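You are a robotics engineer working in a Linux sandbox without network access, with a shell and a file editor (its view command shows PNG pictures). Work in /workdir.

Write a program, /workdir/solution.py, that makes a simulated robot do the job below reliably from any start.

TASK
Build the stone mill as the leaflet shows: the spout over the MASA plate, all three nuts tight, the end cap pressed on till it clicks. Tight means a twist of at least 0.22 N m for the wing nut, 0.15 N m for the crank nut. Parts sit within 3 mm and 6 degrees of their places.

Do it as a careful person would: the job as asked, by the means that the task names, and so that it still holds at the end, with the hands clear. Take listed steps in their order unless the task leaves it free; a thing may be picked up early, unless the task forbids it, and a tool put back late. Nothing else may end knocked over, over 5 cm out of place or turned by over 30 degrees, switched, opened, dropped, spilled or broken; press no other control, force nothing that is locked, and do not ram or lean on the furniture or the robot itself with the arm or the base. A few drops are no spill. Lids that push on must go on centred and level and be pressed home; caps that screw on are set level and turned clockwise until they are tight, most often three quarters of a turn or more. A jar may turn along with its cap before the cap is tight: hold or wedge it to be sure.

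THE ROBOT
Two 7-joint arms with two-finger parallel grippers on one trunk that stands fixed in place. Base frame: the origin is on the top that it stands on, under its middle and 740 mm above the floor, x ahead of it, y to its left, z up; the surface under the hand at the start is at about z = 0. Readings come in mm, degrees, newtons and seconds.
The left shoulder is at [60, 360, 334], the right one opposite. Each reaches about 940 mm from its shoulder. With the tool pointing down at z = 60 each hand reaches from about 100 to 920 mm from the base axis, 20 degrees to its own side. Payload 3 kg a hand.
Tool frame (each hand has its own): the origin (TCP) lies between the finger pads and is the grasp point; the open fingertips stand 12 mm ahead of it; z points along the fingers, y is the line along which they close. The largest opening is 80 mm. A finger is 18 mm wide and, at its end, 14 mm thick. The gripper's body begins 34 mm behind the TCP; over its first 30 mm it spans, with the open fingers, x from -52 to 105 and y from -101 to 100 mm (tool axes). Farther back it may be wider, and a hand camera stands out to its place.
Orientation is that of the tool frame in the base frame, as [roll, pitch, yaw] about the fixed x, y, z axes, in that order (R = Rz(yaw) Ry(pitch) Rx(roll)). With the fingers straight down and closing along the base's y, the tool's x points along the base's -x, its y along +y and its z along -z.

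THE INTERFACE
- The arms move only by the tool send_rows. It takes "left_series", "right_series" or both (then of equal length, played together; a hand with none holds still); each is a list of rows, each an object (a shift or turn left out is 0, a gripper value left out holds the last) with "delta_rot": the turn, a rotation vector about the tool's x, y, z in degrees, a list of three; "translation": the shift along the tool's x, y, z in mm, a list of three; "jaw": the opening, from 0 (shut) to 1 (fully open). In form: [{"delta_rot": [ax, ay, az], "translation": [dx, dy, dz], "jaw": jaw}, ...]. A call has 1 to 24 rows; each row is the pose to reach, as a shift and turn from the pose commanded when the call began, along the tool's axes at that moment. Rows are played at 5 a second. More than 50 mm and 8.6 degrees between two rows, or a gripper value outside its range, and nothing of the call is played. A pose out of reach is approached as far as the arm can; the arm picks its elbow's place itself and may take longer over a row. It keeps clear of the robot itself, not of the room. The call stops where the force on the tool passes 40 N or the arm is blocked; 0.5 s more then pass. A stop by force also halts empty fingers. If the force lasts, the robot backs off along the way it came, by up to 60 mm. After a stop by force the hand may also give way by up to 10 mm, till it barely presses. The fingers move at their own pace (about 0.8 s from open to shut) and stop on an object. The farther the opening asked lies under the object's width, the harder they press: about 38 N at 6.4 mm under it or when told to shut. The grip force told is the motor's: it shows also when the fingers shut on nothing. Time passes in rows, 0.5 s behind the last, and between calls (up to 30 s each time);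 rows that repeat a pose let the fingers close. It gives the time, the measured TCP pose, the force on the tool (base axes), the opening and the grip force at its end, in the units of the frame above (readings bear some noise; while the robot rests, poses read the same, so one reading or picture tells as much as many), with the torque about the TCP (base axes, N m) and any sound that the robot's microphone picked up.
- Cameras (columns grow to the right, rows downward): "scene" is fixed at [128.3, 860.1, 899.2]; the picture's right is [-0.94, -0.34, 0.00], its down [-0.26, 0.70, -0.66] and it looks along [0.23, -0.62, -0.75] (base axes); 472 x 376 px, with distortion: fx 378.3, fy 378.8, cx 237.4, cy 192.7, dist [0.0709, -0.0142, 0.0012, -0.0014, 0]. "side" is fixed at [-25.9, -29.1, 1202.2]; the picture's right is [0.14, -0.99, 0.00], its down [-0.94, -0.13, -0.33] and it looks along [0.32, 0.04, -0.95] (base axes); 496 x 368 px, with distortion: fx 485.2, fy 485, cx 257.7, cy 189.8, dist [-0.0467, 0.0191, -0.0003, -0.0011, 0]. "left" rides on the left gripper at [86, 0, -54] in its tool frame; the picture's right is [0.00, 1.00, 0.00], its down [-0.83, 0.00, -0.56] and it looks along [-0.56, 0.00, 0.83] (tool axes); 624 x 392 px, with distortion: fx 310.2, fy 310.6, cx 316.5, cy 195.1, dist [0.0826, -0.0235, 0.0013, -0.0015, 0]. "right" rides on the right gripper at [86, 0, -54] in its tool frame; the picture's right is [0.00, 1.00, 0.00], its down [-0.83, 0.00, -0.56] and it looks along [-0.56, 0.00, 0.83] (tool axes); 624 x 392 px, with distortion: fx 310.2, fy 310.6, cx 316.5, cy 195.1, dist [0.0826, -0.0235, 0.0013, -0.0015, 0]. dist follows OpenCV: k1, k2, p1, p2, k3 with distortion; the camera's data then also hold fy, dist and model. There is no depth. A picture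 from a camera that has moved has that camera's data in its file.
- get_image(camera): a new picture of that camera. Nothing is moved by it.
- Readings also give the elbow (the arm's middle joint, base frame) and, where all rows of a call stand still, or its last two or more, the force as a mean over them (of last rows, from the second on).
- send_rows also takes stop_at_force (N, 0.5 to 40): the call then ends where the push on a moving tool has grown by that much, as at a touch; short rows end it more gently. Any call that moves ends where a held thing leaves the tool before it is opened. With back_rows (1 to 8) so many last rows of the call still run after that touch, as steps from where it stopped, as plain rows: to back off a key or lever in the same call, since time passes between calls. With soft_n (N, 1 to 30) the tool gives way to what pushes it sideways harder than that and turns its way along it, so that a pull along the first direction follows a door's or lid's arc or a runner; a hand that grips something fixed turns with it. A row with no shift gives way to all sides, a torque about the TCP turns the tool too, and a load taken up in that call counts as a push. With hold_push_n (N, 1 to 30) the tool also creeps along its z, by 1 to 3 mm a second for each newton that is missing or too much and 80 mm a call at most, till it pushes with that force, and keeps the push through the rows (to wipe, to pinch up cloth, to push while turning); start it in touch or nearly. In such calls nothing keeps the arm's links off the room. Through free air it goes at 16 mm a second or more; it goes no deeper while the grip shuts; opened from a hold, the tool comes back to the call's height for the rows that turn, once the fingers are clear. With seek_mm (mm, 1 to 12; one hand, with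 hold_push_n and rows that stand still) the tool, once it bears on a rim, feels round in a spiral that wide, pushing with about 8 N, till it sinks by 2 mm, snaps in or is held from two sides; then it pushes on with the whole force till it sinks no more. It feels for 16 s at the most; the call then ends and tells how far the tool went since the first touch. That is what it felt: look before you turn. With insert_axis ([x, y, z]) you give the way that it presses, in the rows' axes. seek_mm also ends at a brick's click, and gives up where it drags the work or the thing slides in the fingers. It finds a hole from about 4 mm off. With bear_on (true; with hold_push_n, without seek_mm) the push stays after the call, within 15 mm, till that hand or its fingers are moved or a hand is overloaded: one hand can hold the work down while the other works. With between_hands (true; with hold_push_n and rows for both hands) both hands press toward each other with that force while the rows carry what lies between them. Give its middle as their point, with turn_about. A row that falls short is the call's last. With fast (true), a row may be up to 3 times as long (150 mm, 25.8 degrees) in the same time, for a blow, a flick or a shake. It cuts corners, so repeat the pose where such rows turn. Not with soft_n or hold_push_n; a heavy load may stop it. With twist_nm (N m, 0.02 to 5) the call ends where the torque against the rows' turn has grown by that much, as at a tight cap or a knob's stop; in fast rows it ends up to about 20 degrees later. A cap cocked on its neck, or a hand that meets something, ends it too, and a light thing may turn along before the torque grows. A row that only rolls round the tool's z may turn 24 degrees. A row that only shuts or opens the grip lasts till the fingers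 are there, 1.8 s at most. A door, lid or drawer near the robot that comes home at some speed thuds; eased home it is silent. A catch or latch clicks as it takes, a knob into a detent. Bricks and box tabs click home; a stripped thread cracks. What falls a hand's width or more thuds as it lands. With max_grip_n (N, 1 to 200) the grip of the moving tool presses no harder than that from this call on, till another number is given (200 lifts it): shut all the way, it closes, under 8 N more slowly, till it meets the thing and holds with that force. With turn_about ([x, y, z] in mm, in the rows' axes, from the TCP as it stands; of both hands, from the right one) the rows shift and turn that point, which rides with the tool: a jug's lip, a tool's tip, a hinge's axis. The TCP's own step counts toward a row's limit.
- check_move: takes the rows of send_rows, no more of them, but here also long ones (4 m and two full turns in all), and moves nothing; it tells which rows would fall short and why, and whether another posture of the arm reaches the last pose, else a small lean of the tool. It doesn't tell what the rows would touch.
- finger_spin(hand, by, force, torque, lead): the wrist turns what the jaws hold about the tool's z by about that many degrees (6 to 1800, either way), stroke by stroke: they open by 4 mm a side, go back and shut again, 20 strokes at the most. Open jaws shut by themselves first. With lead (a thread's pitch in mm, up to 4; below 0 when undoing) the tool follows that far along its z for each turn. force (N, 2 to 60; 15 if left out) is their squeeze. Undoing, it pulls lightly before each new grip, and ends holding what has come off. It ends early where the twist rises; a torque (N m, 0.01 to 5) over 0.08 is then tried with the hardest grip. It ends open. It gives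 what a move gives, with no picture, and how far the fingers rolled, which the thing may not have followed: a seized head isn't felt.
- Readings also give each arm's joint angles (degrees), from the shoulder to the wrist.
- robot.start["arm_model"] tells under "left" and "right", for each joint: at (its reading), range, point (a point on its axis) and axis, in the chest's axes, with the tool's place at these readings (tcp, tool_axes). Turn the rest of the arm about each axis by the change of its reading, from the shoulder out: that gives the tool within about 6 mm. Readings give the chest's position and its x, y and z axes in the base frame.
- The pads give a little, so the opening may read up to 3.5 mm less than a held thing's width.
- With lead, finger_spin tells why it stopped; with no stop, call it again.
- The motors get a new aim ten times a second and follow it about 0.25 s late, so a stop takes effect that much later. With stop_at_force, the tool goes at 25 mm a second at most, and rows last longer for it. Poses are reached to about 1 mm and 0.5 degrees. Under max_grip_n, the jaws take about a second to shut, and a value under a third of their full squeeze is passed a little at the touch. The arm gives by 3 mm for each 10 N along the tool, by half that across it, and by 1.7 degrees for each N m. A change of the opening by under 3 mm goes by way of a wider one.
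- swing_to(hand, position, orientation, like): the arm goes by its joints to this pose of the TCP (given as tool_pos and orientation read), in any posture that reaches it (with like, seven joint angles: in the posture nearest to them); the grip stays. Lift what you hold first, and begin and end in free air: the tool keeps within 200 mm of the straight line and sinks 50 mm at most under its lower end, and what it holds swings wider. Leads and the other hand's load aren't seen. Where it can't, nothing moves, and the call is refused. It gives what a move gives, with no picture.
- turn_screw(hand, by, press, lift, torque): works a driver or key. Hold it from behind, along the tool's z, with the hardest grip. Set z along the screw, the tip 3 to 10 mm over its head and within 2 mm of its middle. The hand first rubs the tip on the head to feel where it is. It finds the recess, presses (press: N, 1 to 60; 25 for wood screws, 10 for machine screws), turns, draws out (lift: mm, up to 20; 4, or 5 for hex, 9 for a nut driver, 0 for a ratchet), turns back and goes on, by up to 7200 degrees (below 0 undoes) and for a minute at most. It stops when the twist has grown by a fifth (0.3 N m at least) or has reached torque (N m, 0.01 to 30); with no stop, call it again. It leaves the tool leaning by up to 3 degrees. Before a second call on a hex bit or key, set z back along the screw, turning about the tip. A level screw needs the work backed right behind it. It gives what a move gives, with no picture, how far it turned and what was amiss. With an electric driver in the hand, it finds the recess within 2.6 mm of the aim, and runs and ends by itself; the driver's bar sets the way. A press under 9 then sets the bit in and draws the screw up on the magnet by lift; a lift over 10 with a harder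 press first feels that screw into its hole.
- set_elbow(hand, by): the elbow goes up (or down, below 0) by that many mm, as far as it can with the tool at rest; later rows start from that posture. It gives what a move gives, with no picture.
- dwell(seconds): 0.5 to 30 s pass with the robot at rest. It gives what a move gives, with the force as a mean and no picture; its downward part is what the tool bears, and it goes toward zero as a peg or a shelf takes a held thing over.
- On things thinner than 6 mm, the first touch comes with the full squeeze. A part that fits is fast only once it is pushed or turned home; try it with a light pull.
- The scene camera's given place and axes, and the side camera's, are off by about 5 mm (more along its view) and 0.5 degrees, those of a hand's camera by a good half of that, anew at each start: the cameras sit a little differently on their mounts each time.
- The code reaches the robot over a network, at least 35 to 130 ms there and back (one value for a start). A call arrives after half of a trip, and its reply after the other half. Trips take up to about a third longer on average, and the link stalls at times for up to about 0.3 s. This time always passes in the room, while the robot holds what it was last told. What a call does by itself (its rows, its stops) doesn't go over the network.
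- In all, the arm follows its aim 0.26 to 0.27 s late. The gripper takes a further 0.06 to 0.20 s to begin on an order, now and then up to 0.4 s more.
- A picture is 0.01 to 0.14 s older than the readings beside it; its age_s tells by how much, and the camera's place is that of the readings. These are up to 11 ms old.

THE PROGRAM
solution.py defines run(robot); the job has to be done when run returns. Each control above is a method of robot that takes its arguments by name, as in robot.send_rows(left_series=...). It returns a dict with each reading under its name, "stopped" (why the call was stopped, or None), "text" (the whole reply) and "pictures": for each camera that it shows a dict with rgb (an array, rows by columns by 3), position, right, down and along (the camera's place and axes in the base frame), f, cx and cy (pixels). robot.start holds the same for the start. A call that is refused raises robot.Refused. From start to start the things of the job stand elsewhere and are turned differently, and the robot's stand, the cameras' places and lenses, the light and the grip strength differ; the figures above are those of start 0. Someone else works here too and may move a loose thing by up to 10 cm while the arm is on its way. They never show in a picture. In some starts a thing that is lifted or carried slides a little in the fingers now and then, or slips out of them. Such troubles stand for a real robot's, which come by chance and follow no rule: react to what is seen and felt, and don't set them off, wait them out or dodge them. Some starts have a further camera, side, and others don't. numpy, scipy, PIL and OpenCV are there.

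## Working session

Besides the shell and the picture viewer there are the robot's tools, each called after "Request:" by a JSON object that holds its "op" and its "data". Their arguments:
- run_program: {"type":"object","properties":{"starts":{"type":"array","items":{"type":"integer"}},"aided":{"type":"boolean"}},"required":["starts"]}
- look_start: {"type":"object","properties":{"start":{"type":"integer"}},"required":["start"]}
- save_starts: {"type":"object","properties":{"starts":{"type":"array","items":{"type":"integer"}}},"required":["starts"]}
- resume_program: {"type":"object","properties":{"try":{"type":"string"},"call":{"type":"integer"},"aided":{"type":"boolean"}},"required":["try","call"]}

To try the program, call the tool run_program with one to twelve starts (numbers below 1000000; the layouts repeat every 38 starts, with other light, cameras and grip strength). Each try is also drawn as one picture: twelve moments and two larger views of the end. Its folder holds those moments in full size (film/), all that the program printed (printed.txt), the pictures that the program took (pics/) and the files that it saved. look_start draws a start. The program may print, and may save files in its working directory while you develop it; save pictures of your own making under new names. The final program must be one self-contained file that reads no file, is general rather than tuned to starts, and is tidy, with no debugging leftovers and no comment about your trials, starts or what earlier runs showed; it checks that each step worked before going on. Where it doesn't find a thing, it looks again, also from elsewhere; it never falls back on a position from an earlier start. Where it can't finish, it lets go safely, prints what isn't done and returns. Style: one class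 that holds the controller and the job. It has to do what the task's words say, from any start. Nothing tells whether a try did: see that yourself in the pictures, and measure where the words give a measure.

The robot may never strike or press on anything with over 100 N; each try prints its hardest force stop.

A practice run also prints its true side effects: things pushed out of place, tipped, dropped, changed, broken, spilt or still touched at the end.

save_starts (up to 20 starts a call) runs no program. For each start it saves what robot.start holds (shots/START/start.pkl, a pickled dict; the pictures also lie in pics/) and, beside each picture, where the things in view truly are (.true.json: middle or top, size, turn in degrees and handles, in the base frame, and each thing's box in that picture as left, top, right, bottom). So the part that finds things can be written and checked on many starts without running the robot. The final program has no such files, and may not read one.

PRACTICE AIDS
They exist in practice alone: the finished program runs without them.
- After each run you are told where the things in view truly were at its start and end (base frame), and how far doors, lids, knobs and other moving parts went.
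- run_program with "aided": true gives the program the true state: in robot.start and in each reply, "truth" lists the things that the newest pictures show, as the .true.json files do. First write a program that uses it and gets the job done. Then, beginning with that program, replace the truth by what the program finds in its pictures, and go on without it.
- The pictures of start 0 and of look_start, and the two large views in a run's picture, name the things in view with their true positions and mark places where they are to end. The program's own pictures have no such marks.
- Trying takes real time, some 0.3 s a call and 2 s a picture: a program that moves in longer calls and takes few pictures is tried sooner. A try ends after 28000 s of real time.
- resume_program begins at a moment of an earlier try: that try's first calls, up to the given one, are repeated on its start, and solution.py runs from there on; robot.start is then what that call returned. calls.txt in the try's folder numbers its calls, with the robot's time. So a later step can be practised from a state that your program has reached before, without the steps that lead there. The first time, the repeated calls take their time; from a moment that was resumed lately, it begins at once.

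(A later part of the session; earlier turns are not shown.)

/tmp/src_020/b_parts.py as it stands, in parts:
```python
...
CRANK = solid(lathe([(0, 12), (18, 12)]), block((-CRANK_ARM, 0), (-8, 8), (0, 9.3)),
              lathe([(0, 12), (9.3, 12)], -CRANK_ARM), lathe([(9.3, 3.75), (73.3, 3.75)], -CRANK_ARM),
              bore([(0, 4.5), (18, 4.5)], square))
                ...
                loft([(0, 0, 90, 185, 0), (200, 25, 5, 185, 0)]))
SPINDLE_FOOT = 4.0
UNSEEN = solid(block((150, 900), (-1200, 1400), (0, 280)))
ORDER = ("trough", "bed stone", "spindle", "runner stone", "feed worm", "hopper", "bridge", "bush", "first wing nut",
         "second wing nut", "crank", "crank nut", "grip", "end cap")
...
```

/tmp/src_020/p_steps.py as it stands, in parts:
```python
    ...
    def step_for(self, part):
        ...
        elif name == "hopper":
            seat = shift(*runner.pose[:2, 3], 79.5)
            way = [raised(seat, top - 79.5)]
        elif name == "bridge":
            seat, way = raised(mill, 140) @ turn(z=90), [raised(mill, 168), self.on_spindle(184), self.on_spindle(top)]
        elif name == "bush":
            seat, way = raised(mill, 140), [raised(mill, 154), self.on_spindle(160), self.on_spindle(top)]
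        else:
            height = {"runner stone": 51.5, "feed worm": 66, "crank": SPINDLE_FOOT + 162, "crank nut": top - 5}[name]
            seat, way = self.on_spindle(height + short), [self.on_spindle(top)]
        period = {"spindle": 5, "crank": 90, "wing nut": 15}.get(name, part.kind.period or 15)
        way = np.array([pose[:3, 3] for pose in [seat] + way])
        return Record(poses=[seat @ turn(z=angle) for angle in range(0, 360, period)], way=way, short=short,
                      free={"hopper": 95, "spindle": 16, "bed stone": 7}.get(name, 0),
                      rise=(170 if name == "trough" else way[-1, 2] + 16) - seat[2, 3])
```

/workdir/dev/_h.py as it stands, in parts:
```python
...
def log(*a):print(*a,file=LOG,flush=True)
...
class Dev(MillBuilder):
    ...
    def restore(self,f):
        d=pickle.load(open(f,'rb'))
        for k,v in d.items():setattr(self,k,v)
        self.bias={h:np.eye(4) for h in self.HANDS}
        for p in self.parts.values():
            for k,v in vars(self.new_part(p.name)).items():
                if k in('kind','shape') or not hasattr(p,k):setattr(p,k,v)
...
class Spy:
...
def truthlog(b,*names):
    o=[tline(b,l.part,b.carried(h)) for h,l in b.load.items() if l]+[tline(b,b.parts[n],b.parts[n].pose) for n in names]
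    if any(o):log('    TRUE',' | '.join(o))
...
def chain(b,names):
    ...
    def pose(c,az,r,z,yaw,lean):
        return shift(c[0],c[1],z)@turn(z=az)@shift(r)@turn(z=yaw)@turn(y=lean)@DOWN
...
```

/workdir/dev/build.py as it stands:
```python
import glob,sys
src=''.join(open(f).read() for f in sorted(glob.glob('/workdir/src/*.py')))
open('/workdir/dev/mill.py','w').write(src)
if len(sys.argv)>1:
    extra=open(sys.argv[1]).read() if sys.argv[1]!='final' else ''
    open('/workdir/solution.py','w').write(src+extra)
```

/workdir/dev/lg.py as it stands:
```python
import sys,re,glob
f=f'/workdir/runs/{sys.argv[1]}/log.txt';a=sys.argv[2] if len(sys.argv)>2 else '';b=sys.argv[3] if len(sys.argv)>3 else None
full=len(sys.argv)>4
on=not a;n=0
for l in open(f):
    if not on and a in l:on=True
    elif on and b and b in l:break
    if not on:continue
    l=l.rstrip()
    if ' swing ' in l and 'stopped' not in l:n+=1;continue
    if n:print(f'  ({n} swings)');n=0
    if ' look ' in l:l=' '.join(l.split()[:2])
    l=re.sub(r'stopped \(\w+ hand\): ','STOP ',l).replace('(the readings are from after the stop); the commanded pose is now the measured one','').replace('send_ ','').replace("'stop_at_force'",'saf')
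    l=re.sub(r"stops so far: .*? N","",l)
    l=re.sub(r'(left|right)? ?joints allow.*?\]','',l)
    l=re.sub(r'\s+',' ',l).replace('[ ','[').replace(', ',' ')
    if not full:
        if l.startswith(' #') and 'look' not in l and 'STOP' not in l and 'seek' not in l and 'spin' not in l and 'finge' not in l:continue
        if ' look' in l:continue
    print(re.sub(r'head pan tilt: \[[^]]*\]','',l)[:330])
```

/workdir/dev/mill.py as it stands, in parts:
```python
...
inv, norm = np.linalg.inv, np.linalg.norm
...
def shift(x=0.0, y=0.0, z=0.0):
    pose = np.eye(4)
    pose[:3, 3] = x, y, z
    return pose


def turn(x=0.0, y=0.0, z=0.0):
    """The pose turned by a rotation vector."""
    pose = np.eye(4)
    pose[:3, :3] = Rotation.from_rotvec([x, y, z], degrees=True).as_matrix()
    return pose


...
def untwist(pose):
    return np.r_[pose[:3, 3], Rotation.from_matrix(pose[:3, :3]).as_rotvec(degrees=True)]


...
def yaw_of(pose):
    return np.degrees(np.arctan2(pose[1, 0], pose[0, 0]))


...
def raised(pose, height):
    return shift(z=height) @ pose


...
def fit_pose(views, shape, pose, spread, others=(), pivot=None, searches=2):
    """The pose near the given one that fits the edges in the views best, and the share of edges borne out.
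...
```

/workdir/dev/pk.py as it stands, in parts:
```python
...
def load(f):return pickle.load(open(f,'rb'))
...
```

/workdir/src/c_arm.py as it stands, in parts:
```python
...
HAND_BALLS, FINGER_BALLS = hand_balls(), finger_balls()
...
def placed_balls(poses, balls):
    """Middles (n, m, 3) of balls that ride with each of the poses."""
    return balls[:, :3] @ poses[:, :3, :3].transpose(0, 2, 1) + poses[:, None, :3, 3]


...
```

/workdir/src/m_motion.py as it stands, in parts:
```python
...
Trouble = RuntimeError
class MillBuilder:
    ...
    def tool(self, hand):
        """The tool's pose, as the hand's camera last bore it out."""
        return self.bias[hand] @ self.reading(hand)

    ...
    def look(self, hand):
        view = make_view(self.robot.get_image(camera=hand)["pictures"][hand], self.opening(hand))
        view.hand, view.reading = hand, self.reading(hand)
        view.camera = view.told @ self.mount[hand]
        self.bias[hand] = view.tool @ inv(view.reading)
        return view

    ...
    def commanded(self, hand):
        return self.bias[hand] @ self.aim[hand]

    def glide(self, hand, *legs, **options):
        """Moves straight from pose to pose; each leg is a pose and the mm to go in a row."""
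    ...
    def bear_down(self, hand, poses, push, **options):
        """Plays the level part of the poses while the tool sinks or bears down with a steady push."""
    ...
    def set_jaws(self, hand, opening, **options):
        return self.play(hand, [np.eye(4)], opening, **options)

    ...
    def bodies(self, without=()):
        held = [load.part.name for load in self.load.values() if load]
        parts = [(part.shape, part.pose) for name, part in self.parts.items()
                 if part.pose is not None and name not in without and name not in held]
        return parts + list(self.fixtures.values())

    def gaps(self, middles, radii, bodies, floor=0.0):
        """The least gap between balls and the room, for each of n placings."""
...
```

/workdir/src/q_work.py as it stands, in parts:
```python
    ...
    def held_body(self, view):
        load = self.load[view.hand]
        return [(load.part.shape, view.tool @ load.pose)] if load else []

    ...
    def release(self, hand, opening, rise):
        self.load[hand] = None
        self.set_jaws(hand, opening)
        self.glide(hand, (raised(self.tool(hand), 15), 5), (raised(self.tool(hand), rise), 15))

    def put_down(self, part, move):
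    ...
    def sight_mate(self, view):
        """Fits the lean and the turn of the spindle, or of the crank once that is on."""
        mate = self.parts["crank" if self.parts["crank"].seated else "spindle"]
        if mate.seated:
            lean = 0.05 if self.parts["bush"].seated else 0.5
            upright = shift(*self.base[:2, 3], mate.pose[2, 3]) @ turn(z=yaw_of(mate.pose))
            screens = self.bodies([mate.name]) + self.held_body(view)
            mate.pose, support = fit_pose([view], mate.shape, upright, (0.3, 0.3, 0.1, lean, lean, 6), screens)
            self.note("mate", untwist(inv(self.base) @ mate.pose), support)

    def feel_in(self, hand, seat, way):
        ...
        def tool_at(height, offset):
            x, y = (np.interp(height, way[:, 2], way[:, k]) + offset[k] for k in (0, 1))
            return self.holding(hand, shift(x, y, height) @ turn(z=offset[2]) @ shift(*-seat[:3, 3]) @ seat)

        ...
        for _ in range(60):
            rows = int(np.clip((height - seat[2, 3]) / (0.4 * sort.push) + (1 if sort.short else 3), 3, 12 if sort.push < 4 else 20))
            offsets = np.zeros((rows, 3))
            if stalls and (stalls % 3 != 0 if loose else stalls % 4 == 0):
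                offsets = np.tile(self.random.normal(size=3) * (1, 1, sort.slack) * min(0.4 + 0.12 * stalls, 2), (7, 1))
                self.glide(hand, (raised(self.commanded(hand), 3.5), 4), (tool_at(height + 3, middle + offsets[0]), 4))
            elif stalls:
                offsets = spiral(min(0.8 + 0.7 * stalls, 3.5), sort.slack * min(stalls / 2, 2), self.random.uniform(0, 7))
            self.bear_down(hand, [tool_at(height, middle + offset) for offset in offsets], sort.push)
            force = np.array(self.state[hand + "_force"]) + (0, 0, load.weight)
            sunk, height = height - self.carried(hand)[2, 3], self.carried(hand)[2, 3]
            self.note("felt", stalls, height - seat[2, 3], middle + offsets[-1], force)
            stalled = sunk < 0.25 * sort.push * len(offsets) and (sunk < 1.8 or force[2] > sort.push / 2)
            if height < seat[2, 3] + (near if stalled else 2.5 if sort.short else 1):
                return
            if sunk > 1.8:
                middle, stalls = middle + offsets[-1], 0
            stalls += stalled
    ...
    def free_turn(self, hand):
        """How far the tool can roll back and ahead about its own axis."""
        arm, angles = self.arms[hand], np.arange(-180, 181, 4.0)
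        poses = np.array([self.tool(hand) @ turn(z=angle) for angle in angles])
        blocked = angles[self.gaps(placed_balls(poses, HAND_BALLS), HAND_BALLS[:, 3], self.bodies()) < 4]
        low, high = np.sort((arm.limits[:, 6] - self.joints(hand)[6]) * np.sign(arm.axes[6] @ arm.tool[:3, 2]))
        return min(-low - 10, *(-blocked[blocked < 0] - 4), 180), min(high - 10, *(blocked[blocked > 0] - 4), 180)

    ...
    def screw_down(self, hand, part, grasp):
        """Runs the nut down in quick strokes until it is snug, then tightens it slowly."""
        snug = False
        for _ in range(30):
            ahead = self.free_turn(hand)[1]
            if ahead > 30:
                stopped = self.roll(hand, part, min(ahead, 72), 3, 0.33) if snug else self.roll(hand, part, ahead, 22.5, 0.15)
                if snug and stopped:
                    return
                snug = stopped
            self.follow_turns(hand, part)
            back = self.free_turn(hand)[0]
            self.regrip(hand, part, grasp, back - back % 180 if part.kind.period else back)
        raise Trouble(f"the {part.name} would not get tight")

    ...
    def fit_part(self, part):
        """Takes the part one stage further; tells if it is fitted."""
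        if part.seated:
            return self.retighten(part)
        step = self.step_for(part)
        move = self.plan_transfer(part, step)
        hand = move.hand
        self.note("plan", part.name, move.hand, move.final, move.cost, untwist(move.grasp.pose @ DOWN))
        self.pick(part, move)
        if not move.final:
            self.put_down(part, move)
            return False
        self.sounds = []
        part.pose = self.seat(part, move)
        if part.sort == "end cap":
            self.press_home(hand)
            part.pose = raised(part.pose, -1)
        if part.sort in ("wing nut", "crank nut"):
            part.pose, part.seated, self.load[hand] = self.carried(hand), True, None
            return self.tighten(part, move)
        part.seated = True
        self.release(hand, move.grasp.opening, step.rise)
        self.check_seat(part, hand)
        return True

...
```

```bash
cd /workdir/dev && cat t30.py t34.py t29.py t13.py t31.py; cat ../src/d_vision.py | head -150
```

```text
# top-down drawings of hard cases
from t13 import *
def draw(b,name,k=1.1,R=190):
    p=b.parts[name];c=apply(p.pose,p.shape.middle)
    g=table_grid((c[0]-R,c[0]+R),(c[1]-R,c[1]+R),1/k);H=np.zeros(g.shape[:2]);me=np.zeros(g.shape[:2],bool)
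    for z in list(range(2,60,5))+[80,110,150]:
        ins=body_distance(b.bodies()+b.stand,g+(0,0,z),3)<1.2;H[ins]=z
        me|=body_distance([(p.shape,p.pose)],g+(0,0,z),3)<1.2
    H[g[...,0]>b.wall]=200
    im=np.dstack([np.where(H>0,215-np.clip(H*2,0,200),255)]*3).astype(np.uint8);im[me]=(0,0,220)
    im=np.ascontiguousarray(im[::-1,::-1]);cv2.putText(im,f'{b.s} {name} {c[:2].round()}',(4,14),0,.5,(200,0,0),1);cv2.rectangle(im,(0,0),(im.shape[1]-1,im.shape[0]-1),(0,0,0));return im
if __name__=='__main__':
  ims=[]
  for a in sys.argv[1:]:
    s,n=a.split(':');b=world(int(s));b.s=s;n=[x for x in b.parts if x.replace(' ','').startswith(n) or n in x][0]
    p=b.parts[n];G=p.kind.grasps;tools=np.array([p.pose@g.pose for g in G])
    gap=b.grasp_gaps(p,np.array([p.pose]*len(G)),tools,np.array([g.opening for g in G]),b.pick_rise(p))
    st=b.stations(p,[p.pose],G,b.pick_rise(p))
    print(a,'best gap',gap.max().round(1),'roomy',(gap>2).sum(),'of',len(G),'cost',st.costs.min((1,2)))
    ims.append(draw(b,n,.85))
  mont(ims,'../v/a.png',5)
from t13 import *
for a in sys.argv[1:]:
    s,n=a.split(':');b=world(int(s));n=[x for x in b.parts if x.replace(' ','').startswith(n) or n in x][0]
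    p=b.parts[n];t=time.time();st=b.holds(p);o=''
    if st.grasps:
        g=st.grasps[0];T=p.pose@g.pose;h=st.costs[:,0,0].argmin();gap=b.grasp_gaps(p,p.pose[None],T[None],np.array([g.opening]),b.pick_rise(p))
        o=f'{b.HANDS[h]} gap {gap[0]:.1f} tilt {tilt_of(T@DOWN):.0f} q {st.joints[h,0,0].round()}'
    print(a,round(b.least_cost(st),1),f'{time.time()-t:.0f}s',o,flush=True)
# offline emulation of the whole job: planning + paths
from t13 import *
class Emu(MillBuilder):
    def note(self,*a):pass
    def go(self,hand,q):
        o=self.other(hand);self.state[o+'_joint angles']=[-65,-15,0,115,0,80,-45];t=time.time()
        for k in range(3):
            if self.plan_path(hand,q) or self.plan_path(hand,q,16):break
            self.out.append('NOWAY')
        if time.time()-t>6:self.out.append(f'path{time.time()-t:.0f}s')
        self.state[hand+'_joint angles']=q
    def pick(self,part,move):
        self.state[move.hand+'_opening']=move.grasp.opening;self.go(move.hand,move.pick_joints)
        self.state[move.hand+'_opening']=move.grasp.width;self.load[move.hand]=Record(part=part,pose=inv(move.grasp.pose))
        T=move.pose@move.grasp.pose;lean=np.degrees(np.arcsin(np.clip(T[2,0],-1,1)))
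        if move.cost>6 or not move.final:self.out.append(f"{part.name.replace(' ','')[:7]}{'' if move.final else '>'}{move.hand[0]}{lean:.0f}({move.cost:.0f})")
    def put_down(self,part,move):
        self.go(move.hand,move.place_joints);self.load[move.hand]=None;part.pose=move.pose;part.relays+=1
    def persist(self,part,work):
        try:
            for _ in range(5):
                if work(part):return
            raise Trouble('loop')
        except Trouble as e:
            self.out.append(f'FAIL[{part.name} @{(apply(part.pose,part.shape.middle)-self.base[:3,3])[:2].round().tolist()} {str(e)[:18]}]');self.failed(part)
    def failed(self,part):
        st=self.step_for(part);part.pose=raised(st.poses[0],-st.short);part.seated=True
    def fit_part(self,part):
        st=self.step_for(part);move=self.plan_transfer(part,st);self.pick(part,move);self.put_down(part,move)
        if move.final:part.pose=raised(move.pose,-st.short-8*('wing' in part.name));part.seated=True
        return move.final
def emu(s):
    b=world(s);b.__class__=Emu;b.out=[];return b
if __name__=='__main__':
    for s in map(int,sys.argv[1:]):
        b=emu(s);t0=time.time();b.make_room();b.out.append('|')
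        for p in b.parts.values():b.persist(p,b.fit_part)
        print(s,b.base[:2,3].astype(int),f'{time.time()-t0:.0f}s',' '.join(b.out),flush=True)
from dv import *
NM={'masa trough':'trough','mill spindle':'spindle','corn hopper':'hopper','mill bridge':'bridge','bearing bush':'bush','mill crank':'crank','crank grip':'grip'}
ORDER=['trough','bed stone','spindle','runner stone','feed worm','hopper','bridge','bush','first wing nut','second wing nut','crank','crank nut','grip','end cap']
def world(s):
    b=MillBuilder(Record(start=pickle.load(open(f'/workdir/shots/{s}/start.pkl','rb'))))
    T={t['name']:t for t in truth(s)};sp=T['mill spindle']['centre']
    d=T.get('narrow divider')
    if d:bx,by=d['centre'][0]-30,d['centre'][1]+506
    else:bx,by={1:(335,30),5:(335,30),17:(385,80),23:(385,180),28:(385,180),29:(385,-20),31:(385,380)}[s]
    b.base=shift(bx,by);b.wall=bx+360;b.fixtures['base']=(BASE,b.base)
    L=T.get('stone mill leaflet');b.fixtures['leaflet']=(LEAFLET,shift(*L['centre'][:2])@turn(z=L['yaw']+90) if L else shift(bx+250,by))
    b.fixtures['div']=(solid(block((-96,96),(-55,2),(0,88)),lathe([(0,102),(52,60)],190,-194),lathe([(0,90),(58,60)],-60,-179)),shift(bx+30,by-506))
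    for n,sh,P in tposes(s):
        n=NM.get(n,n)
        if n=='wing nut':n='second wing nut' if b.parts['first wing nut'].pose is not None else 'first wing nut'
        b.parts[n]=b.new_part(n);b.parts[n].pose=P
    for k,p in enumerate(b.missing()):p.pose=shift(bx-60,by+560-40*k)@p.kind.rest;print(s,'missing',p.name)
    for h in b.HANDS:b.state[h+'_joint angles']=[-65,-15,0,115,0,80,-45]
    return b
if __name__=='__main__':
  for s in map(int,sys.argv[1:]):
    b=world(s);o=[];t0=time.time()
    p=b.parts['spindle'];t=time.time();tr=b.plan_relay(p,b.seat_stations(p,b.step_for(p)));o.append(f'pre {tr.cost:.0f} {time.time()-t:.0f}s')
    if np.isfinite(tr.cost):p.pose=tr.pose
    for n in ORDER:
        if n not in b.parts:o.append(n+':none');continue
        p=b.parts[n];st=b.step_for(p);t=time.time();txt=''
        try:
            for k in range(3):
                tr=b.plan_transfer(p,st);T=tr.pose@tr.grasp.pose
                lean=np.degrees(np.arcsin(T[2,0])) if tilt_of(T@DOWN)<89 else 90*np.sign(T[2,0])
                txt+=f"{'>' if k else ''}{tr.hand[0]}{lean:.0f}{'b' if T[0,2]<-.3 and abs(lean)>40 else ''}({tr.cost:.0f})"
                p.pose=tr.pose
                if tr.final:break
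                p.relays+=1
        except Trouble as e:txt+='FAIL '+str(e)[:16];p.pose=st.poses[0]
        p.pose=raised(p.pose,-st.short);p.seated=True;o.append(f'{n.replace(" stone","").replace(" ","")[:7]} {txt}'+(f' {time.time()-t:.0f}s' if time.time()-t>8 else ''))
    print(s,b.base[:2,3].astype(int),f'{time.time()-t0:.0f}s',' | '.join(o),flush=True)
from t13 import *
def parts_of(b,hand,q):
    m,r,l=b.robot_balls(hand,q);mv,far,tr=(l>1)&(l<6),l>3,l==1
    return np.c_[b.gaps(m[:,mv],r[mv],b.bodies()),b.gaps(m[:,mv],r[mv],b.stand),b.gaps(m[:,tr],r[tr],b.stand[:1]),ball_gaps(m[:,far],r[far],m[:,tr],r[tr])+12,(norm(m[...,:2]-b.arms[b.other(hand)].shoulder[:2],axis=2)-r).min(1)-KEEP_OFF]
rng=np.random.default_rng(0)
for i,a in enumerate(sys.argv[1:]):
    s,n=a.split(':');b=world(int(s));n=[x for x in b.parts if x.replace(' ','').startswith(n) or n in x][0]
    if i==0:print(b.arms['left'].limits)
    p=b.parts[n];G=p.kind.grasps;tools=np.array([p.pose@g.pose for g in G])
    gap=b.grasp_gaps(p,np.array([p.pose]*len(G)),tools,np.array([g.opening for g in G]),b.pick_rise(p))
    T=tools[gap>2];g=gap[gap>2]
    for h in b.HANDS:
        arm=b.arms[h];own=np.repeat(np.arange(len(T)),40);seeds=rng.uniform(arm.limits[0],arm.limits[1],(len(own),7));seeds[:,0]=rng.uniform(-120,120,len(own));seeds[:,1]=rng.uniform(-20,80,len(own));seeds[:,3]=rng.uniform(90,160,len(own))
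        q,ok=solve_joints(arm,T[own],seeds,40,0.5);q,own=q[ok],own[ok]
        if not len(q):print(a,h,'no IK');continue
        P=parts_of(b,h,q);k=np.minimum(P.min(1),5*joint_room(arm,q).min(1)).argmax()
        print(a,h,len(q),'gaps[bodies,stand,trunkpole,self,keepoff]',P[k].round(),'q',q[k].round(),'z',T[own[k]][:3,2],'hand',g[own[k]].round())


# ---------------------------------------------------------------- pictures and edges

FINGER = solid(loft([(-36, 20, 9, 12, 0), (-24, 18, 9, 11.5, 0), (-6, 7.5, 8.5, 10, 0), (12, 7, 8, 9.5, 0)]))
OPPONENT = np.array([[0.3, 0.5, 0.2], [0.9, -0.9, 0.0], [0.4, 0.4, -0.8]], np.float32)


def make_view(picture, opening):
    """A picture with its lens, and the camera's pose as it is told."""
    told = shift(*picture["position"])
    told[:3, :3] = Rotation.from_matrix(np.c_[picture["right"], picture["down"], picture["along"]]).as_matrix()
    rgb = np.ascontiguousarray(picture["rgb"][..., :3])
    return Record(rgb=rgb, told=told, camera=told, tool=told @ inv(MOUNT), opening=opening, tints=None,
                  tones=cv2.GaussianBlur(rgb.astype(np.float32) @ OPPONENT.T, (0, 0), 0.6),
                  focal=np.array([picture["f"], picture.get("fy", picture["f"])], float),
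                  centre=np.array([picture["cx"], picture["cy"]], float),
                  lens=np.array(picture.get("dist", np.zeros(5)), float))


def project(view, points):
    """Pixels of points given in the camera's frame."""
    flat = np.clip(points[..., :2] / np.maximum(points[..., 2:], 1), -1.6, 1.6)
    x, y = flat[..., 0], flat[..., 1]
    k1, k2, p1, p2, k3 = view.lens
    r = np.minimum(x * x + y * y, 2)
    gain = 1 + r * (k1 + r * (k2 + r * k3))
    bent = np.stack([x * gain + 2 * p1 * x * y + p2 * (r + 2 * x * x),
                     y * gain + 2 * p2 * x * y + p1 * (r + 2 * y * y)], -1)
    return bent * view.focal + view.centre


def pixels_of(view, points):
    return project(view, apply(inv(view.camera), points))


def rays_of(view, pixels):
    matrix = np.array([[view.focal[0], 0, view.centre[0]], [0, view.focal[1], view.centre[1]], [0, 0, 1]])
    flat = cv2.undistortPoints(np.asarray(pixels, float).reshape(-1, 1, 2), matrix, view.lens)[:, 0]
    return np.c_[flat, np.ones(len(flat))] @ view.camera[:3, :3].T


def on_level(view, pixels, height):
    """Where the pixels' rays meet the level plane at this height."""
    rays, eye = rays_of(view, pixels), view.camera[:3, 3]
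    return eye + rays * ((height - eye[2]) / np.minimum(rays[:, 2:], -1e-3))


def table_points(view):
    """Where each pixel's ray meets the level of the table top."""
    height, width = view.rgb.shape[:2]
    pixels = np.stack(np.meshgrid(np.arange(1.5, width, 4), np.arange(1.5, height, 4)), -1)
    return cv2.resize(on_level(view, pixels, 0).reshape(*pixels.shape[:2], 3), (width, height))


def in_picture(view, pixels, border=3):
    size = np.array(view.rgb.shape[1::-1])
    return ((pixels > border) & (pixels < size - 1 - border)).all(-1)


def sample(image, pixels):
    """The image's values at pixels (n, m, 2)."""
    maps = pixels.astype(np.float32)
    return cv2.remap(image, maps[..., 0], maps[..., 1], cv2.INTER_LINEAR, borderMode=cv2.BORDER_REPLICATE)


def finger_bodies(tool, opening):
    return [(FINGER, tool @ turn(z=angle) @ shift(opening / 2)) for angle in (90, -90)]


def outline(piece, section, spacing):
    """Points round one section of a loft, with their tangents."""
    z, x, hx, hy, r = section
    if hx == hy == 0:
        angle = np.linspace(0, 2 * np.pi, max(12, int(2 * np.pi * r / spacing)), endpoint=False) + 0.05
        c, s = np.cos(angle), np.sin(angle)
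        return np.c_[x + r * c, piece.y + r * s, 0 * c + z], np.c_[-s, c, 0 * c]
    sides = [line((x - hx, piece.y + k * (hy + r), z), (x + hx, piece.y + k * (hy + r), z), spacing) for k in (-1, 1)]
    sides += [line((x + k * (hx + r), piece.y - hy, z), (x + k * (hx + r), piece.y + hy, z), spacing) for k in (-1, 1)]
    return tuple(np.vstack(part) for part in zip(*sides))


def line(start, end, spacing):
    start, end = np.array(start, float), np.array(end, float)
    count = max(1, int(round(norm(end - start) / spacing)))
    shares = (np.arange(count)[:, None] + 0.5) / count
    return start + shares * (end - start), np.tile(unit(end - start), (count, 1))


def creases(shape):
    """The shape's sharp edges: points, tangents, the normals of both faces and the inner angle."""
    if shape.edges is None:
        pieces = []
        for piece in shape.lofts:
            spacing = np.clip(piece.sections[:, 2:].max() / 8, 1.2, 5)
            pieces += [outline(piece, section, spacing) for section in piece.sections]
            if not piece.sections[:, 4].any():
                for a, b in product((-1, 1), repeat=2):
                    corners = [(x + a * hx, piece.y + b * hy, z) for z, x, hx, hy, _ in piece.sections]
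                    pieces += [line(p, q, spacing) for p, q in zip(corners, corners[1:])]
        points, tangents = (np.vstack(part) for part in zip(*pieces))
        across = unit(np.cross(tangents, (0.31, 0.57, 0.76)))
        basis = np.stack([across, np.cross(tangents, across)], 1)

        def direction(angle):
            return np.stack([np.cos(angle), np.sin(angle)], -1) @ basis

        angles = np.arange(60) * np.pi / 30
        inside = distance(shape, points[:, None] + 0.25 * direction(angles[None])) < 0
        begins = inside & ~np.roll(inside, 1, 1)
        first, span = angles[begins.argmax(1)] - np.pi / 60, inside.mean(1) * 2 * np.pi
        normals = direction(np.c_[first - np.pi / 2, first + span + np.pi / 2])
        keep = (begins.sum(1) == 1) & (np.abs(span - np.pi) > 0.15)
        shape.edges = points[keep], tangents[keep], normals[keep], np.degrees(span[keep])
    return shape.edges


def contours(shape, eye):
    """Points, tangents and normals where the round sides turn away from the eye."""
    found = [np.zeros((3, 0, 3))]
    for piece in shape.lofts:
        if piece.hole or piece.sections[:, 2:4].any():
            continue
        for (z0, x, _, _, r0), (z1, _, _, _, r1) in zip(piece.sections, piece.sections[1:]):
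            z, r = line((z0, r0, 0), (z1, r1, 0), np.clip((z1 - z0) / 14, 1.2, 4))[0].T[:2]
            slope, dx, dy = (r1 - r0) / (z1 - z0), eye[0] - x, eye[1] - piece.y
            cosine = (r0 + slope * (eye[2] - z0)) / max(np.hypot(dx, dy), 1e-6)
            for side in (-1, 1) * bool(abs(cosine) < 1):
                angle = np.arctan2(dy, dx) + side * np.arccos(cosine)
                c, s, ones = np.cos(angle), np.sin(angle), np.ones((len(z), 1))
                found.append(np.array([np.c_[x + r * c, piece.y + r * s, z], ones * unit(np.array([slope * c, slope * s, 1])),
                                       ones * unit(np.array([c, s, -slope]))]))
    points, tangents, normals = np.concatenate(found, 1)
    keep = distance(shape, points + 0.2 * normals) > 0.05
    keep &= distance(shape, points - 0.2 * normals) < 0
    return points[keep], tangents[keep], normals[keep]


def unhidden(points, eye, bodies):
    """Which points the eye sees past the bodies."""
    rays, ranges = unit(eye - points), norm(eye - points, axis=1)
    clear = np.ones(len(points), bool)
    for shape, pose in bodies:
        origin, ray = (points - pose[:3, 3]) @ pose[:3, :3], rays @ pose[:3, :3]
        ends = (np.array([shape.low, shape.high])[:, None] - origin) / np.where(np.abs(ray) < 1e-9, 1e-9, ray)
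        gone, last = np.maximum(ends.min(0).max(1), 0.6), np.minimum(ends.max(0).min(1), ranges)
        for _ in range(40):
            going = np.flatnonzero(clear & (gone < last))
            if not len(going):
                break
```

```bash
cd /workdir/dev && export OMP_NUM_THREADS=1 OPENBLAS_NUM_THREADS=1 && python3 build.py >/dev/null; python3 t30.py 26:worm 31:cap 13:bridge 17:bridge 33:cap 31:spindle
```

```text
26:worm best gap -0.3 roomy 0 of 288 cost [inf inf]
31:cap best gap -6.5 roomy 0 of 144 cost [inf inf]
13:bridge best gap -26.0 roomy 0 of 60 cost [inf inf]
17:bridge best gap -15.3 roomy 0 of 60 cost [inf inf]
33:cap best gap -3.3 roomy 0 of 144 cost [inf inf]
31:spindle best gap -4.4 roomy 0 of 56 cost [inf inf]
```

View /workdir/v/a.png

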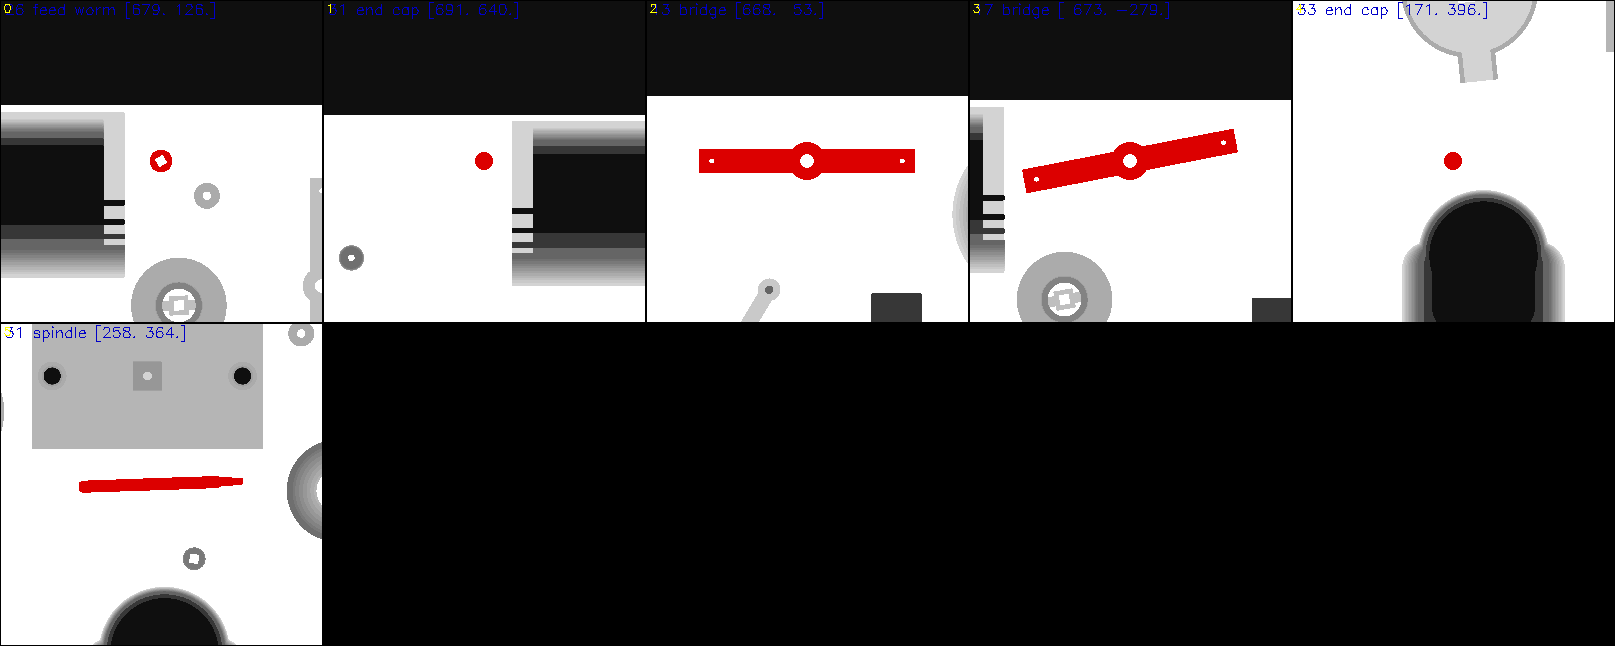

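```bash
cd /workdir && python3 - <<'E'
import re
def sub(f,a,b,n=1):
    s=open(f).read();assert s.count(a)>=1,(f,a);open(f,'w').write(s.replace(a,b) if n==0 else s.replace(a,b,n))
q='src/q_work.py'
sub('src/p_steps.py','"crank": SPINDLE_FOOT + 162,','"crank": 163.7,')
sub(q,'''        self.load[hand] = None
        self.set_jaws(hand, opening)
        self.glide(hand, (raised(self.tool(hand), 15), 5)''','''        self.load[hand] = None
        if all(self.set_jaws(hand, opening) for _ in range(3)):
            raise Trouble(f"the {hand} hand could not let go")
        self.glide(hand, (raised(self.tool(hand), 15), 5)''')
sub(q,'''            self.bear_down(hand, [tool_at(height, middle + offset) for offset in offsets], sort.push)
''','''            poses = [tool_at(height, middle + offset) for offset in offsets]
            if norm(untwist(inv(self.commanded(hand)) @ poses[0])[3:]) > 7:
                self.glide(hand, (poses[0], 4))
            self.bear_down(hand, poses, sort.push)
''')
sub(q,'''        mate = self.parts["crank" if self.parts["crank"].seated else "spindle"]
        if mate.seated:
            lean = 0.05 if self.parts["bush"].seated else 0.5
            upright = shift(*self.base[:2, 3], mate.pose[2, 3]) @ turn(z=yaw_of(mate.pose))
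            screens = self.bodies([mate.name]) + self.held_body(view)
            mate.pose, support = fit_pose([view], mate.shape, upright, (0.3, 0.3, 0.1, lean, lean, 6), screens)
''','''        mate = self.parts["crank" if self.parts["crank"].seated else "spindle"]
        if mate.seated:
            lean = 0.05 if self.parts["bush"].seated else 0.5
            seed, spread = shift(*self.base[:2, 3], SPINDLE_FOOT) @ turn(z=yaw_of(mate.pose)), (0.3, 0.3, 0.1, lean, lean, 6)
            if mate.sort == "crank":
                seed, spread = mate.pose, (0.5, 0.5, 0.5, 0.5, 1.5, 4)
            mate.pose, support = fit_pose([view], mate.shape, seed, spread, self.bodies([mate.name]) + self.held_body(view))
''')
sub(q,'''        if part.sort in ("wing nut", "crank nut"):''','''        if part.sort == "crank":
            part.pose = part.pose @ turn(y=-DROOP)
        if part.sort in ("wing nut", "crank nut"):''')
sub('src/b_parts.py','SPINDLE_FOOT = 4.0\n','SPINDLE_FOOT = 4.0\nDROOP = 4.0\n')
sub(q,'for _ in range(30):\n            ahead','for _ in range(40):\n            ahead')
sub(q,'''        blocked = angles[self.gaps(placed_balls(poses, HAND_BALLS), HAND_BALLS[:, 3], self.bodies()) < 4]
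''','''        bodies, crank = self.bodies(), self.parts["crank"]
        if crank.seated:
            bodies += [(CRANK, raised(crank.pose @ turn(z=angle), 5)) for angle in (-9, 9)]
        blocked = angles[self.gaps(placed_balls(poses, HAND_BALLS), HAND_BALLS[:, 3], bodies) < 4]
''')
E
cat > dev/h12.py <<'E'
def _ft(self,hand,part):
    self.k=getattr(self,'k',0)+1
    if part.pose[2,3]<183.6 or self.k%6==0:
        self.look(hand);truthlog(self,'crank','crank nut')
Dev.follow_turns=_ft
def run(robot):
    b=Dev(Spy(robot));b.restore('/workdir/runs/020_start1/ck_crank.pkl')
    c=b.parts['crank'];log(untwist(inv(b.base)@c.pose))
    c.pose=shift(*b.base[:2,3],163.7)@turn(z=yaw_of(c.pose))@turn(y=-4)
    chain(b,['crank nut','grip','end cap'])
    print('t',b.state['t'])
E
sed -i 's/0.33) if snug/0.33 if part.sort == "wing nut" else 0.25) if snug/' src/q_work.py; dev/mk.sh dev/h12.py; python3 dev/lg.py 020_start1 "PART crank nut" "TROUBLE" | grep -v "STOP\|drift\|swings" | cut -c1-200 | head -20
```

```text
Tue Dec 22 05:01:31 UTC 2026
PART crank nut
 plan crank nut left True 1.33 [0.0 0.0 17.0 -0.0 -0.0 -165.0]
 confirm [-0.09 0.42 0.0 -0.0 0.0 0.01] 0.62
 confirm [0.39 0.11 0.77 0.0 0.0 0.0] 0.44
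 grasp [-0.98 0.37 -0.44 0.07 -0.04 -0.08] 0.46 25.3
 slid [0.03 -0.03 0.06 0.01 0.05 0.0] 0.56 0.56 0.46
 mate [-0.06 -0.01 165.62 -0.0 -0.0 100.17] 0.45
 TRUE crank nut: true-bel[-0.7 -0.9 -0.1] @[0. -0.4 218. ] yaw85/85.0 tilt0/0.1 z[209.0 226.0] | crank: true-bel[-0.5 -3.5 -4.6] @[6. -40.4 198. ] yaw-80/100.1 tilt4/0.0 z[158.0 239.0]
 slid [0.0 -0.04 -0.02 0.02 0.02 0.0] 0.54 0.54 0.46
 mate [-0.05 -0.06 165.62 -0.0 -0.0 100.2] 0.39
 TRUE crank nut: true-bel[-1.4 0.2 -0.5] @[-2. -0.4 211. ] yaw85/84.9 tilt0/0.1 z[203.0 219.0] | crank: true-bel[-0.5 -3.4 -4.6] @[6. -40.4 198. ] yaw-80/100.2 tilt4/0.0 z[158.0 239.0]
 felt 0 1.12 [0.0 0.0 0.0] [-0.8 -0.3 5.1]
 seated at [-0.08 -1.03 189.33 0.06 -0.15 84.96]
 stroke 68.0 68.5 0.15 [-0.07 -1.02 189.13] [0.01 -0.01 -0.04] [0.3 0.2 3.0] 25.3 None
 crank 100.16 -18.12 0.27 0.22
 TRUE crank: true-bel[38.7 -50. -4.6] @[3. -38.4 198. ] yaw-84/-18.1 tilt4/0.0 z[158.0 239.0] | crank nut: true-bel[-0.9 1.6 -1.1] @[-1. 0.6 196. ] yaw17/16.4 tilt0/0.1 z[188.0 204.0]
 stroke 121.1 121.1 0.15 [-0.07 -1.03 188.53] [0.02 0.0 0.0] [-0.1 -0.3 2.5] 24.9 None
 crank -18.12 -102.47 0.32 0.22
 TRUE crank: true-bel[-6.1 -75. -3.6] @[2. -38.4 199. ] yaw-85/-102.5 tilt4/0.0 z[158.0 239.0] | crank nut: true-bel[-0.9 1.6 -0.5] @[-1. 0.6 196. ] yaw-103/-104.7 tilt0/0.1 z[188.0 204.0]
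 stroke 37.2 37.5 0.15 [-0.12 -1.03 188.43] [0.01 0.03 0.03] [-1.0 0.1 3.0] 25.4 None
```

Request:
{"op": "resume_program", "data": {"try": "020_start1", "call": 497, "aided": true}}

```text
start 1: the program ran to its end; ended at 1581 s after 248 calls; force stops 4, the hardest at 40 N; side effects: none; picture: runs/022_start1/film.png
truly, at the start (base frame, mm): masa trough middle [271.0, 383.0, 12.0], turned 66.0 degrees; bed stone middle [554.0, 335.0, 15.0], turned 154.0 degrees; mill spindle middle [210.0, 45.0, 6.0], turned 95.0 degrees; runner stone middle [450.0, -271.0, 22.0], turned -108.0 degrees; feed worm middle [400.0, 226.0, 25.0], turned -128.0 degrees; corn hopper middle [293.0, -200.0, 27.0], turned 174.0 degrees; mill bridge middle [568.0, -404.0, 6.0], turned 85.0 degrees; bearing bush middle [119.0, -163.0, 11.0], turned -79.0 degrees; mill crank middle [197.0, -157.0, 37.0], turned -87.0 degrees; crank grip middle [423.0, 402.0, 28.0], turned -129.0 degrees; wing nut middle [137.0, 46.0, 11.0], turned 134.0 degrees; wing nut middle [279.0, 220.0, 11.0], turned -118.0 degrees; crank nut middle [123.0, -8.0, 8.0], turned -14.0 degrees; end cap middle [189.0, 197.0, 8.0], turned -177.0 degrees; stone mill leaflet middle [589.0, 26.0, 133.0], turned -90.0 degrees
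truly, at the end (base frame, mm): masa trough middle [321.0, 30.0, 30.0], turned -91.0 degrees; bed stone middle [336.0, 30.0, 37.0], turned 90.0 degrees; mill spindle middle [335.0, 29.0, 99.0], turned 157.0 degrees; runner stone middle [335.0, 29.0, 74.0], turned -109.0 degrees; feed worm middle [335.0, 29.0, 91.0], turned 158.0 degrees; corn hopper middle [336.0, 30.0, 107.0], turned 169.0 degrees; mill bridge middle [335.0, 29.0, 146.0], turned 90.0 degrees; bearing bush middle [335.0, 29.0, 151.0], turned -23.0 degrees; mill crank middle [320.0, -6.0, 200.0], turned -114.0 degrees; crank grip middle [315.0, -62.0, 32.0], turned -92.0 degrees; wing nut middle [335.0, 142.0, 163.0], turned 150.0 degrees; wing nut middle [335.0, -82.0, 163.0], turned 1.0 degrees; crank nut middle [335.0, 28.0, 190.0], turned 32.0 degrees; end cap middle [189.0, 197.0, 8.0], turned -177.0 degrees; narrow divider middle [365.0, -476.0, 48.0], turned 0.0 degrees; wide divider middle [365.0, -524.0, 48.0], turned 0.0 degrees
1203s the grip is not in its seat
1291s the grip is nowhere to be seen
1389s the grip is nowhere to be seen
1488s the grip is nowhere to be seen
1581s the grip is nowhere to be seen
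FAILED grip the grip is nowhere to be seen
t 1581.1
```

```bash
cd /workdir; python3 dev/lg.py 022_start1 "PART crank nut" "TROUBLE" | grep -v "STOP\|drift\|swings" | cut -c1-260 | head -90
```

```text
PART crank nut
 plan crank nut left True 1.69 [0.0 0.0 17.0 -0.0 -0.0 -165.0]
 confirm [-0.1 0.58 0.0 0.0 0.0 0.01] 0.6
 confirm [0.34 0.02 0.66 0.0 0.0 -0.01] 0.42
 grasp [-0.05 0.36 -0.75 0.11 0.0 -0.02] 0.48 25.5
 slid [0.02 -0.05 0.03 0.03 0.02 0.0] 0.55 0.55 0.48
 mate [0.03 -0.04 163.74 3.43 -2.99 99.61] 0.33
 TRUE crank nut: true-bel[-0.3 -0.4 -1.2] @[1. 0.6 217. ] yaw85/84.9 tilt0/0.2 z[209.0 226.0] | crank: true-bel[0.4 -0.9 -0. ] @[7. -40.4 198. ] yaw-80/99.6 tilt4/4.0 z[157.0 239.0]
 slid [-0.01 -0.04 0.0 0.02 -0.0 0.0] 0.55 0.55 0.48
 mate [0.13 -0.02 163.75 3.69 -2.76 99.63] 0.29
 TRUE crank nut: true-bel[-0.5 -0.6 -1.1] @[0. 0.6 210. ] yaw85/84.9 tilt0/0.2 z[202.0 219.0] | crank: true-bel[0. -1. -0.] @[7. -40.4 198. ] yaw-80/99.6 tilt4/4.0 z[157.0 239.0]
 felt 0 1.0 [0.0 0.0 0.0] [1.0 0.2 3.3]
 felt 0 1.0 [0.0 0.0 0.0] [0.2 0.1 4.3]
 seated at [0.18 -0.17 189.21 0.2 -0.18 84.89]
 stroke 64.0 64.1 0.15 [0.1 -0.17 189.11] [0.11 0.15 0.02] [-1.5 0.0 3.2] 25.5 None
 stroke 128.0 128.4 0.15 [0.09 -0.11 189.01] [0.07 0.02 -0.03] [-0.2 1.2 3.5] 25.1 None
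 stroke 128.0 128.2 0.15 [0.04 -0.07 188.71] [0.09 0.19 0.02] [-1.0 0.8 4.4] 24.8 None
 stroke 128.0 128.3 0.15 [-0.02 -0.04 188.31] [0.0 0.06 -0.01] [-1.2 0.7 1.5] 25.0 None
 stroke 128.0 128.0 0.15 [0.01 -0.04 187.81] [-0.01 0.02 0.03] [0.6 0.0 1.3] 25.5 None
 stroke 124.0 124.3 0.15 [-0.02 -0.05 187.41] [0.02 0.0 0.0] [-0.6 -0.3 3.3] 25.5 None
 TRUE crank: true-bel[-5. 0. -0.] @[2. -39.4 198. ] yaw-87/99.6 tilt4/4.0 z[158.0 239.0] | crank nut: true-bel[0. -0.3 -0.4] @[0. -0.4 195. ] yaw105/103.6 tilt0/0.2 z[186.0 203.0]
 stroke 124.0 124.3 0.15 [-0.02 -0.02 187.01] [0.01 -0.02 -0.01] [-0.1 0.7 2.6] 25.0 None
 stroke 124.0 124.3 0.15 [-0.1 -0.04 186.71] [0.02 0.01 0.02] [-1.5 -0.4 3.0] 24.9 None
 stroke 124.0 124.3 0.15 [-0.19 -0.07 186.31] [-0.07 0.06 0.01] [-1.9 -0.6 2.5] 24.9 None
 stroke 124.0 124.4 0.15 [-0.17 -0.07 185.91] [0.01 -0.01 0.02] [0.4 -0.1 3.3] 25.1 None
 stroke 120.0 120.5 0.15 [-0.23 -0.07 185.51] [0.07 0.11 -0.02] [-1.1 0.0 1.8] 25.4 None
 stroke 120.0 120.7 0.15 [-0.25 -0.04 184.91] [0.01 0.0 0.06] [-0.4 0.7 2.0] 25.4 None
 TRUE crank: true-bel[-6. -1. -0.] @[1. -40.4 198. ] yaw-88/99.6 tilt4/4.0 z[158.0 239.0] | crank nut: true-bel[0.3 -0.3 0.1] @[0. -0.4 193. ] yaw89/85.1 tilt0/0.2 z[184.0 201.0]
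 stroke 120.0 120.1 0.15 [-0.18 0.05 184.71] [0.07 -0.01 0.01] [1.4 1.7 3.4] 25.3 None
 stroke 120.0 120.3 0.15 [-0.22 0.04 184.41] [0.02 0.03 -0.02] [-0.9 -0.1 2.5] 25.6 None
 stroke 120.0 120.1 0.15 [-0.23 0.05 184.01] [0.01 0.0 -0.01] [-0.2 0.1 2.7] 25.3 None
 stroke 120.0 120.2 0.15 [-0.22 0.07 183.61] [-0.02 0.01 0.03] [0.3 0.4 2.4] 25.4 None
 stroke 120.0 120.3 0.15 [-0.22 0.12 183.11] [-0.01 -0.07 -0.01] [0.0 1.1 3.0] 25.6 None
 TRUE crank: true-bel[-8. 0. 1.] @[-1. -39.4 199. ] yaw-90/99.6 tilt2/4.0 z[161.0 238.0] | crank nut: true-bel[-0.8 -1.5 -0.1] @[-1. -1.4 191. ] yaw-151/-155.9 tilt1/0.2 z[183.0 199.0]
 stroke 120.0 120.2 0.15 [-0.22 0.15 182.71] [0.04 0.02 0.02] [0.0 0.5 3.1] 25.6 None
 TRUE crank: true-bel[-7. 2. 2.] @[0. -37.4 200. ] yaw-90/99.6 tilt0/4.0 z[163.0 238.0] | crank nut: true-bel[0.2 -0.5 0.3] @[0. -0.4 191. ] yaw89/83.9 tilt0/0.2 z[182.0 199.0]
 stroke 120.0 41.4 0.15 [-0.24 0.14 182.01] [0.03 0.04 0.0] [-0.4 -0.1 1.4] 24.9 stopped in row 3 (left hand): the torque grew by t
 TRUE crank: true-bel[-8. 2. 2.] @[-1. -37.4 200. ] yaw-92/99.6 tilt0/4.0 z[163.0 238.0] | crank nut: true-bel[1.3 -0.5 -0. ] @[1. -0.4 190. ] yaw58/42.5 tilt0/0.2 z[182.0 199.0]
 stroke 72 37.6 0.25 [-0.27 0.16 182.11] [0.02 0.01 0.01] [-0.6 0.4 0.6] 25.0 stopped in row 14 (left hand): the torque grew by
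 ends at [-0.27 0.16 182.11]
 nut lies at [0.21 -0.07 184.86 0.25 -0.01 4.41] 0.63
 TRUE crank nut: true-bel[0.3 -1.5 -2. ] @[0. -1.4 190. ] yaw32/4.9 tilt1/0.2 z[182.0 199.0]
CHECKPOINT crank nut 566
PART grip
 plan grip left True 0.95 [0.0 0.0 42.35 -23.51 9.74 133.31]
 confirm [-1.26 0.31 0.0 -0.0 -0.0 0.0] 0.37
 confirm [-0.15 -0.04 0.04 0.0 -0.0 0.0] 0.27
 grasp [-0.17 -0.04 -0.35 -0.05 0.08 -0.29] 0.47 25.5
 slid [-0.03 -0.01 -0.05 0.01 0.02 0.01] 0.45 0.45 0.47
 mate [0.13 0.03 163.76 3.66 -2.76 99.63] 0.08
 TRUE grip: true-bel[-1.5 0. 0.2] @[13. -76.4 276. ] yaw176/175.1 tilt5/4.4 z[247.0 305.0] | crank: true-bel[-21.9 4. 2. ] @[-15. -35.4 200. ] yaw-114/99.6 tilt1/4.0 z[163.0 238.0]
 slid [-0.02 -0.01 -0.03 0.01 0.01 0.01] 0.46 0.46 0.47
 mate [0.19 0.08 163.76 4.03 -2.43 105.17] 0.06
 TRUE grip: true-bel[-1.8 -0. 0.1] @[13. -81.4 269. ] yaw175/174.6 tilt4/4.0 z[240.0 298.0] | crank: true-bel[-25.9 3.1 2. ] @[-15. -35.4 200. ] yaw-114/105.2 tilt1/4.1 z[163.0 238.0]
 felt 0 27.72 [0.0 0.0 0.0] [0.5 -0.3 -1.0]
 felt 0 -2.88 [0.0 0.0 0.0] [0.1 0.2 -0.7]
 seated at [21.67 -75.35 165.24 -2.17 6.0 -179.87]
 lies at [20.75 -72.91 264.36 -2.76 5.6 -179.47] [1.92 -6.69 95.99 0.21 -0.29 0.19] 0.21
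CHECKPOINT trouble1 588
```

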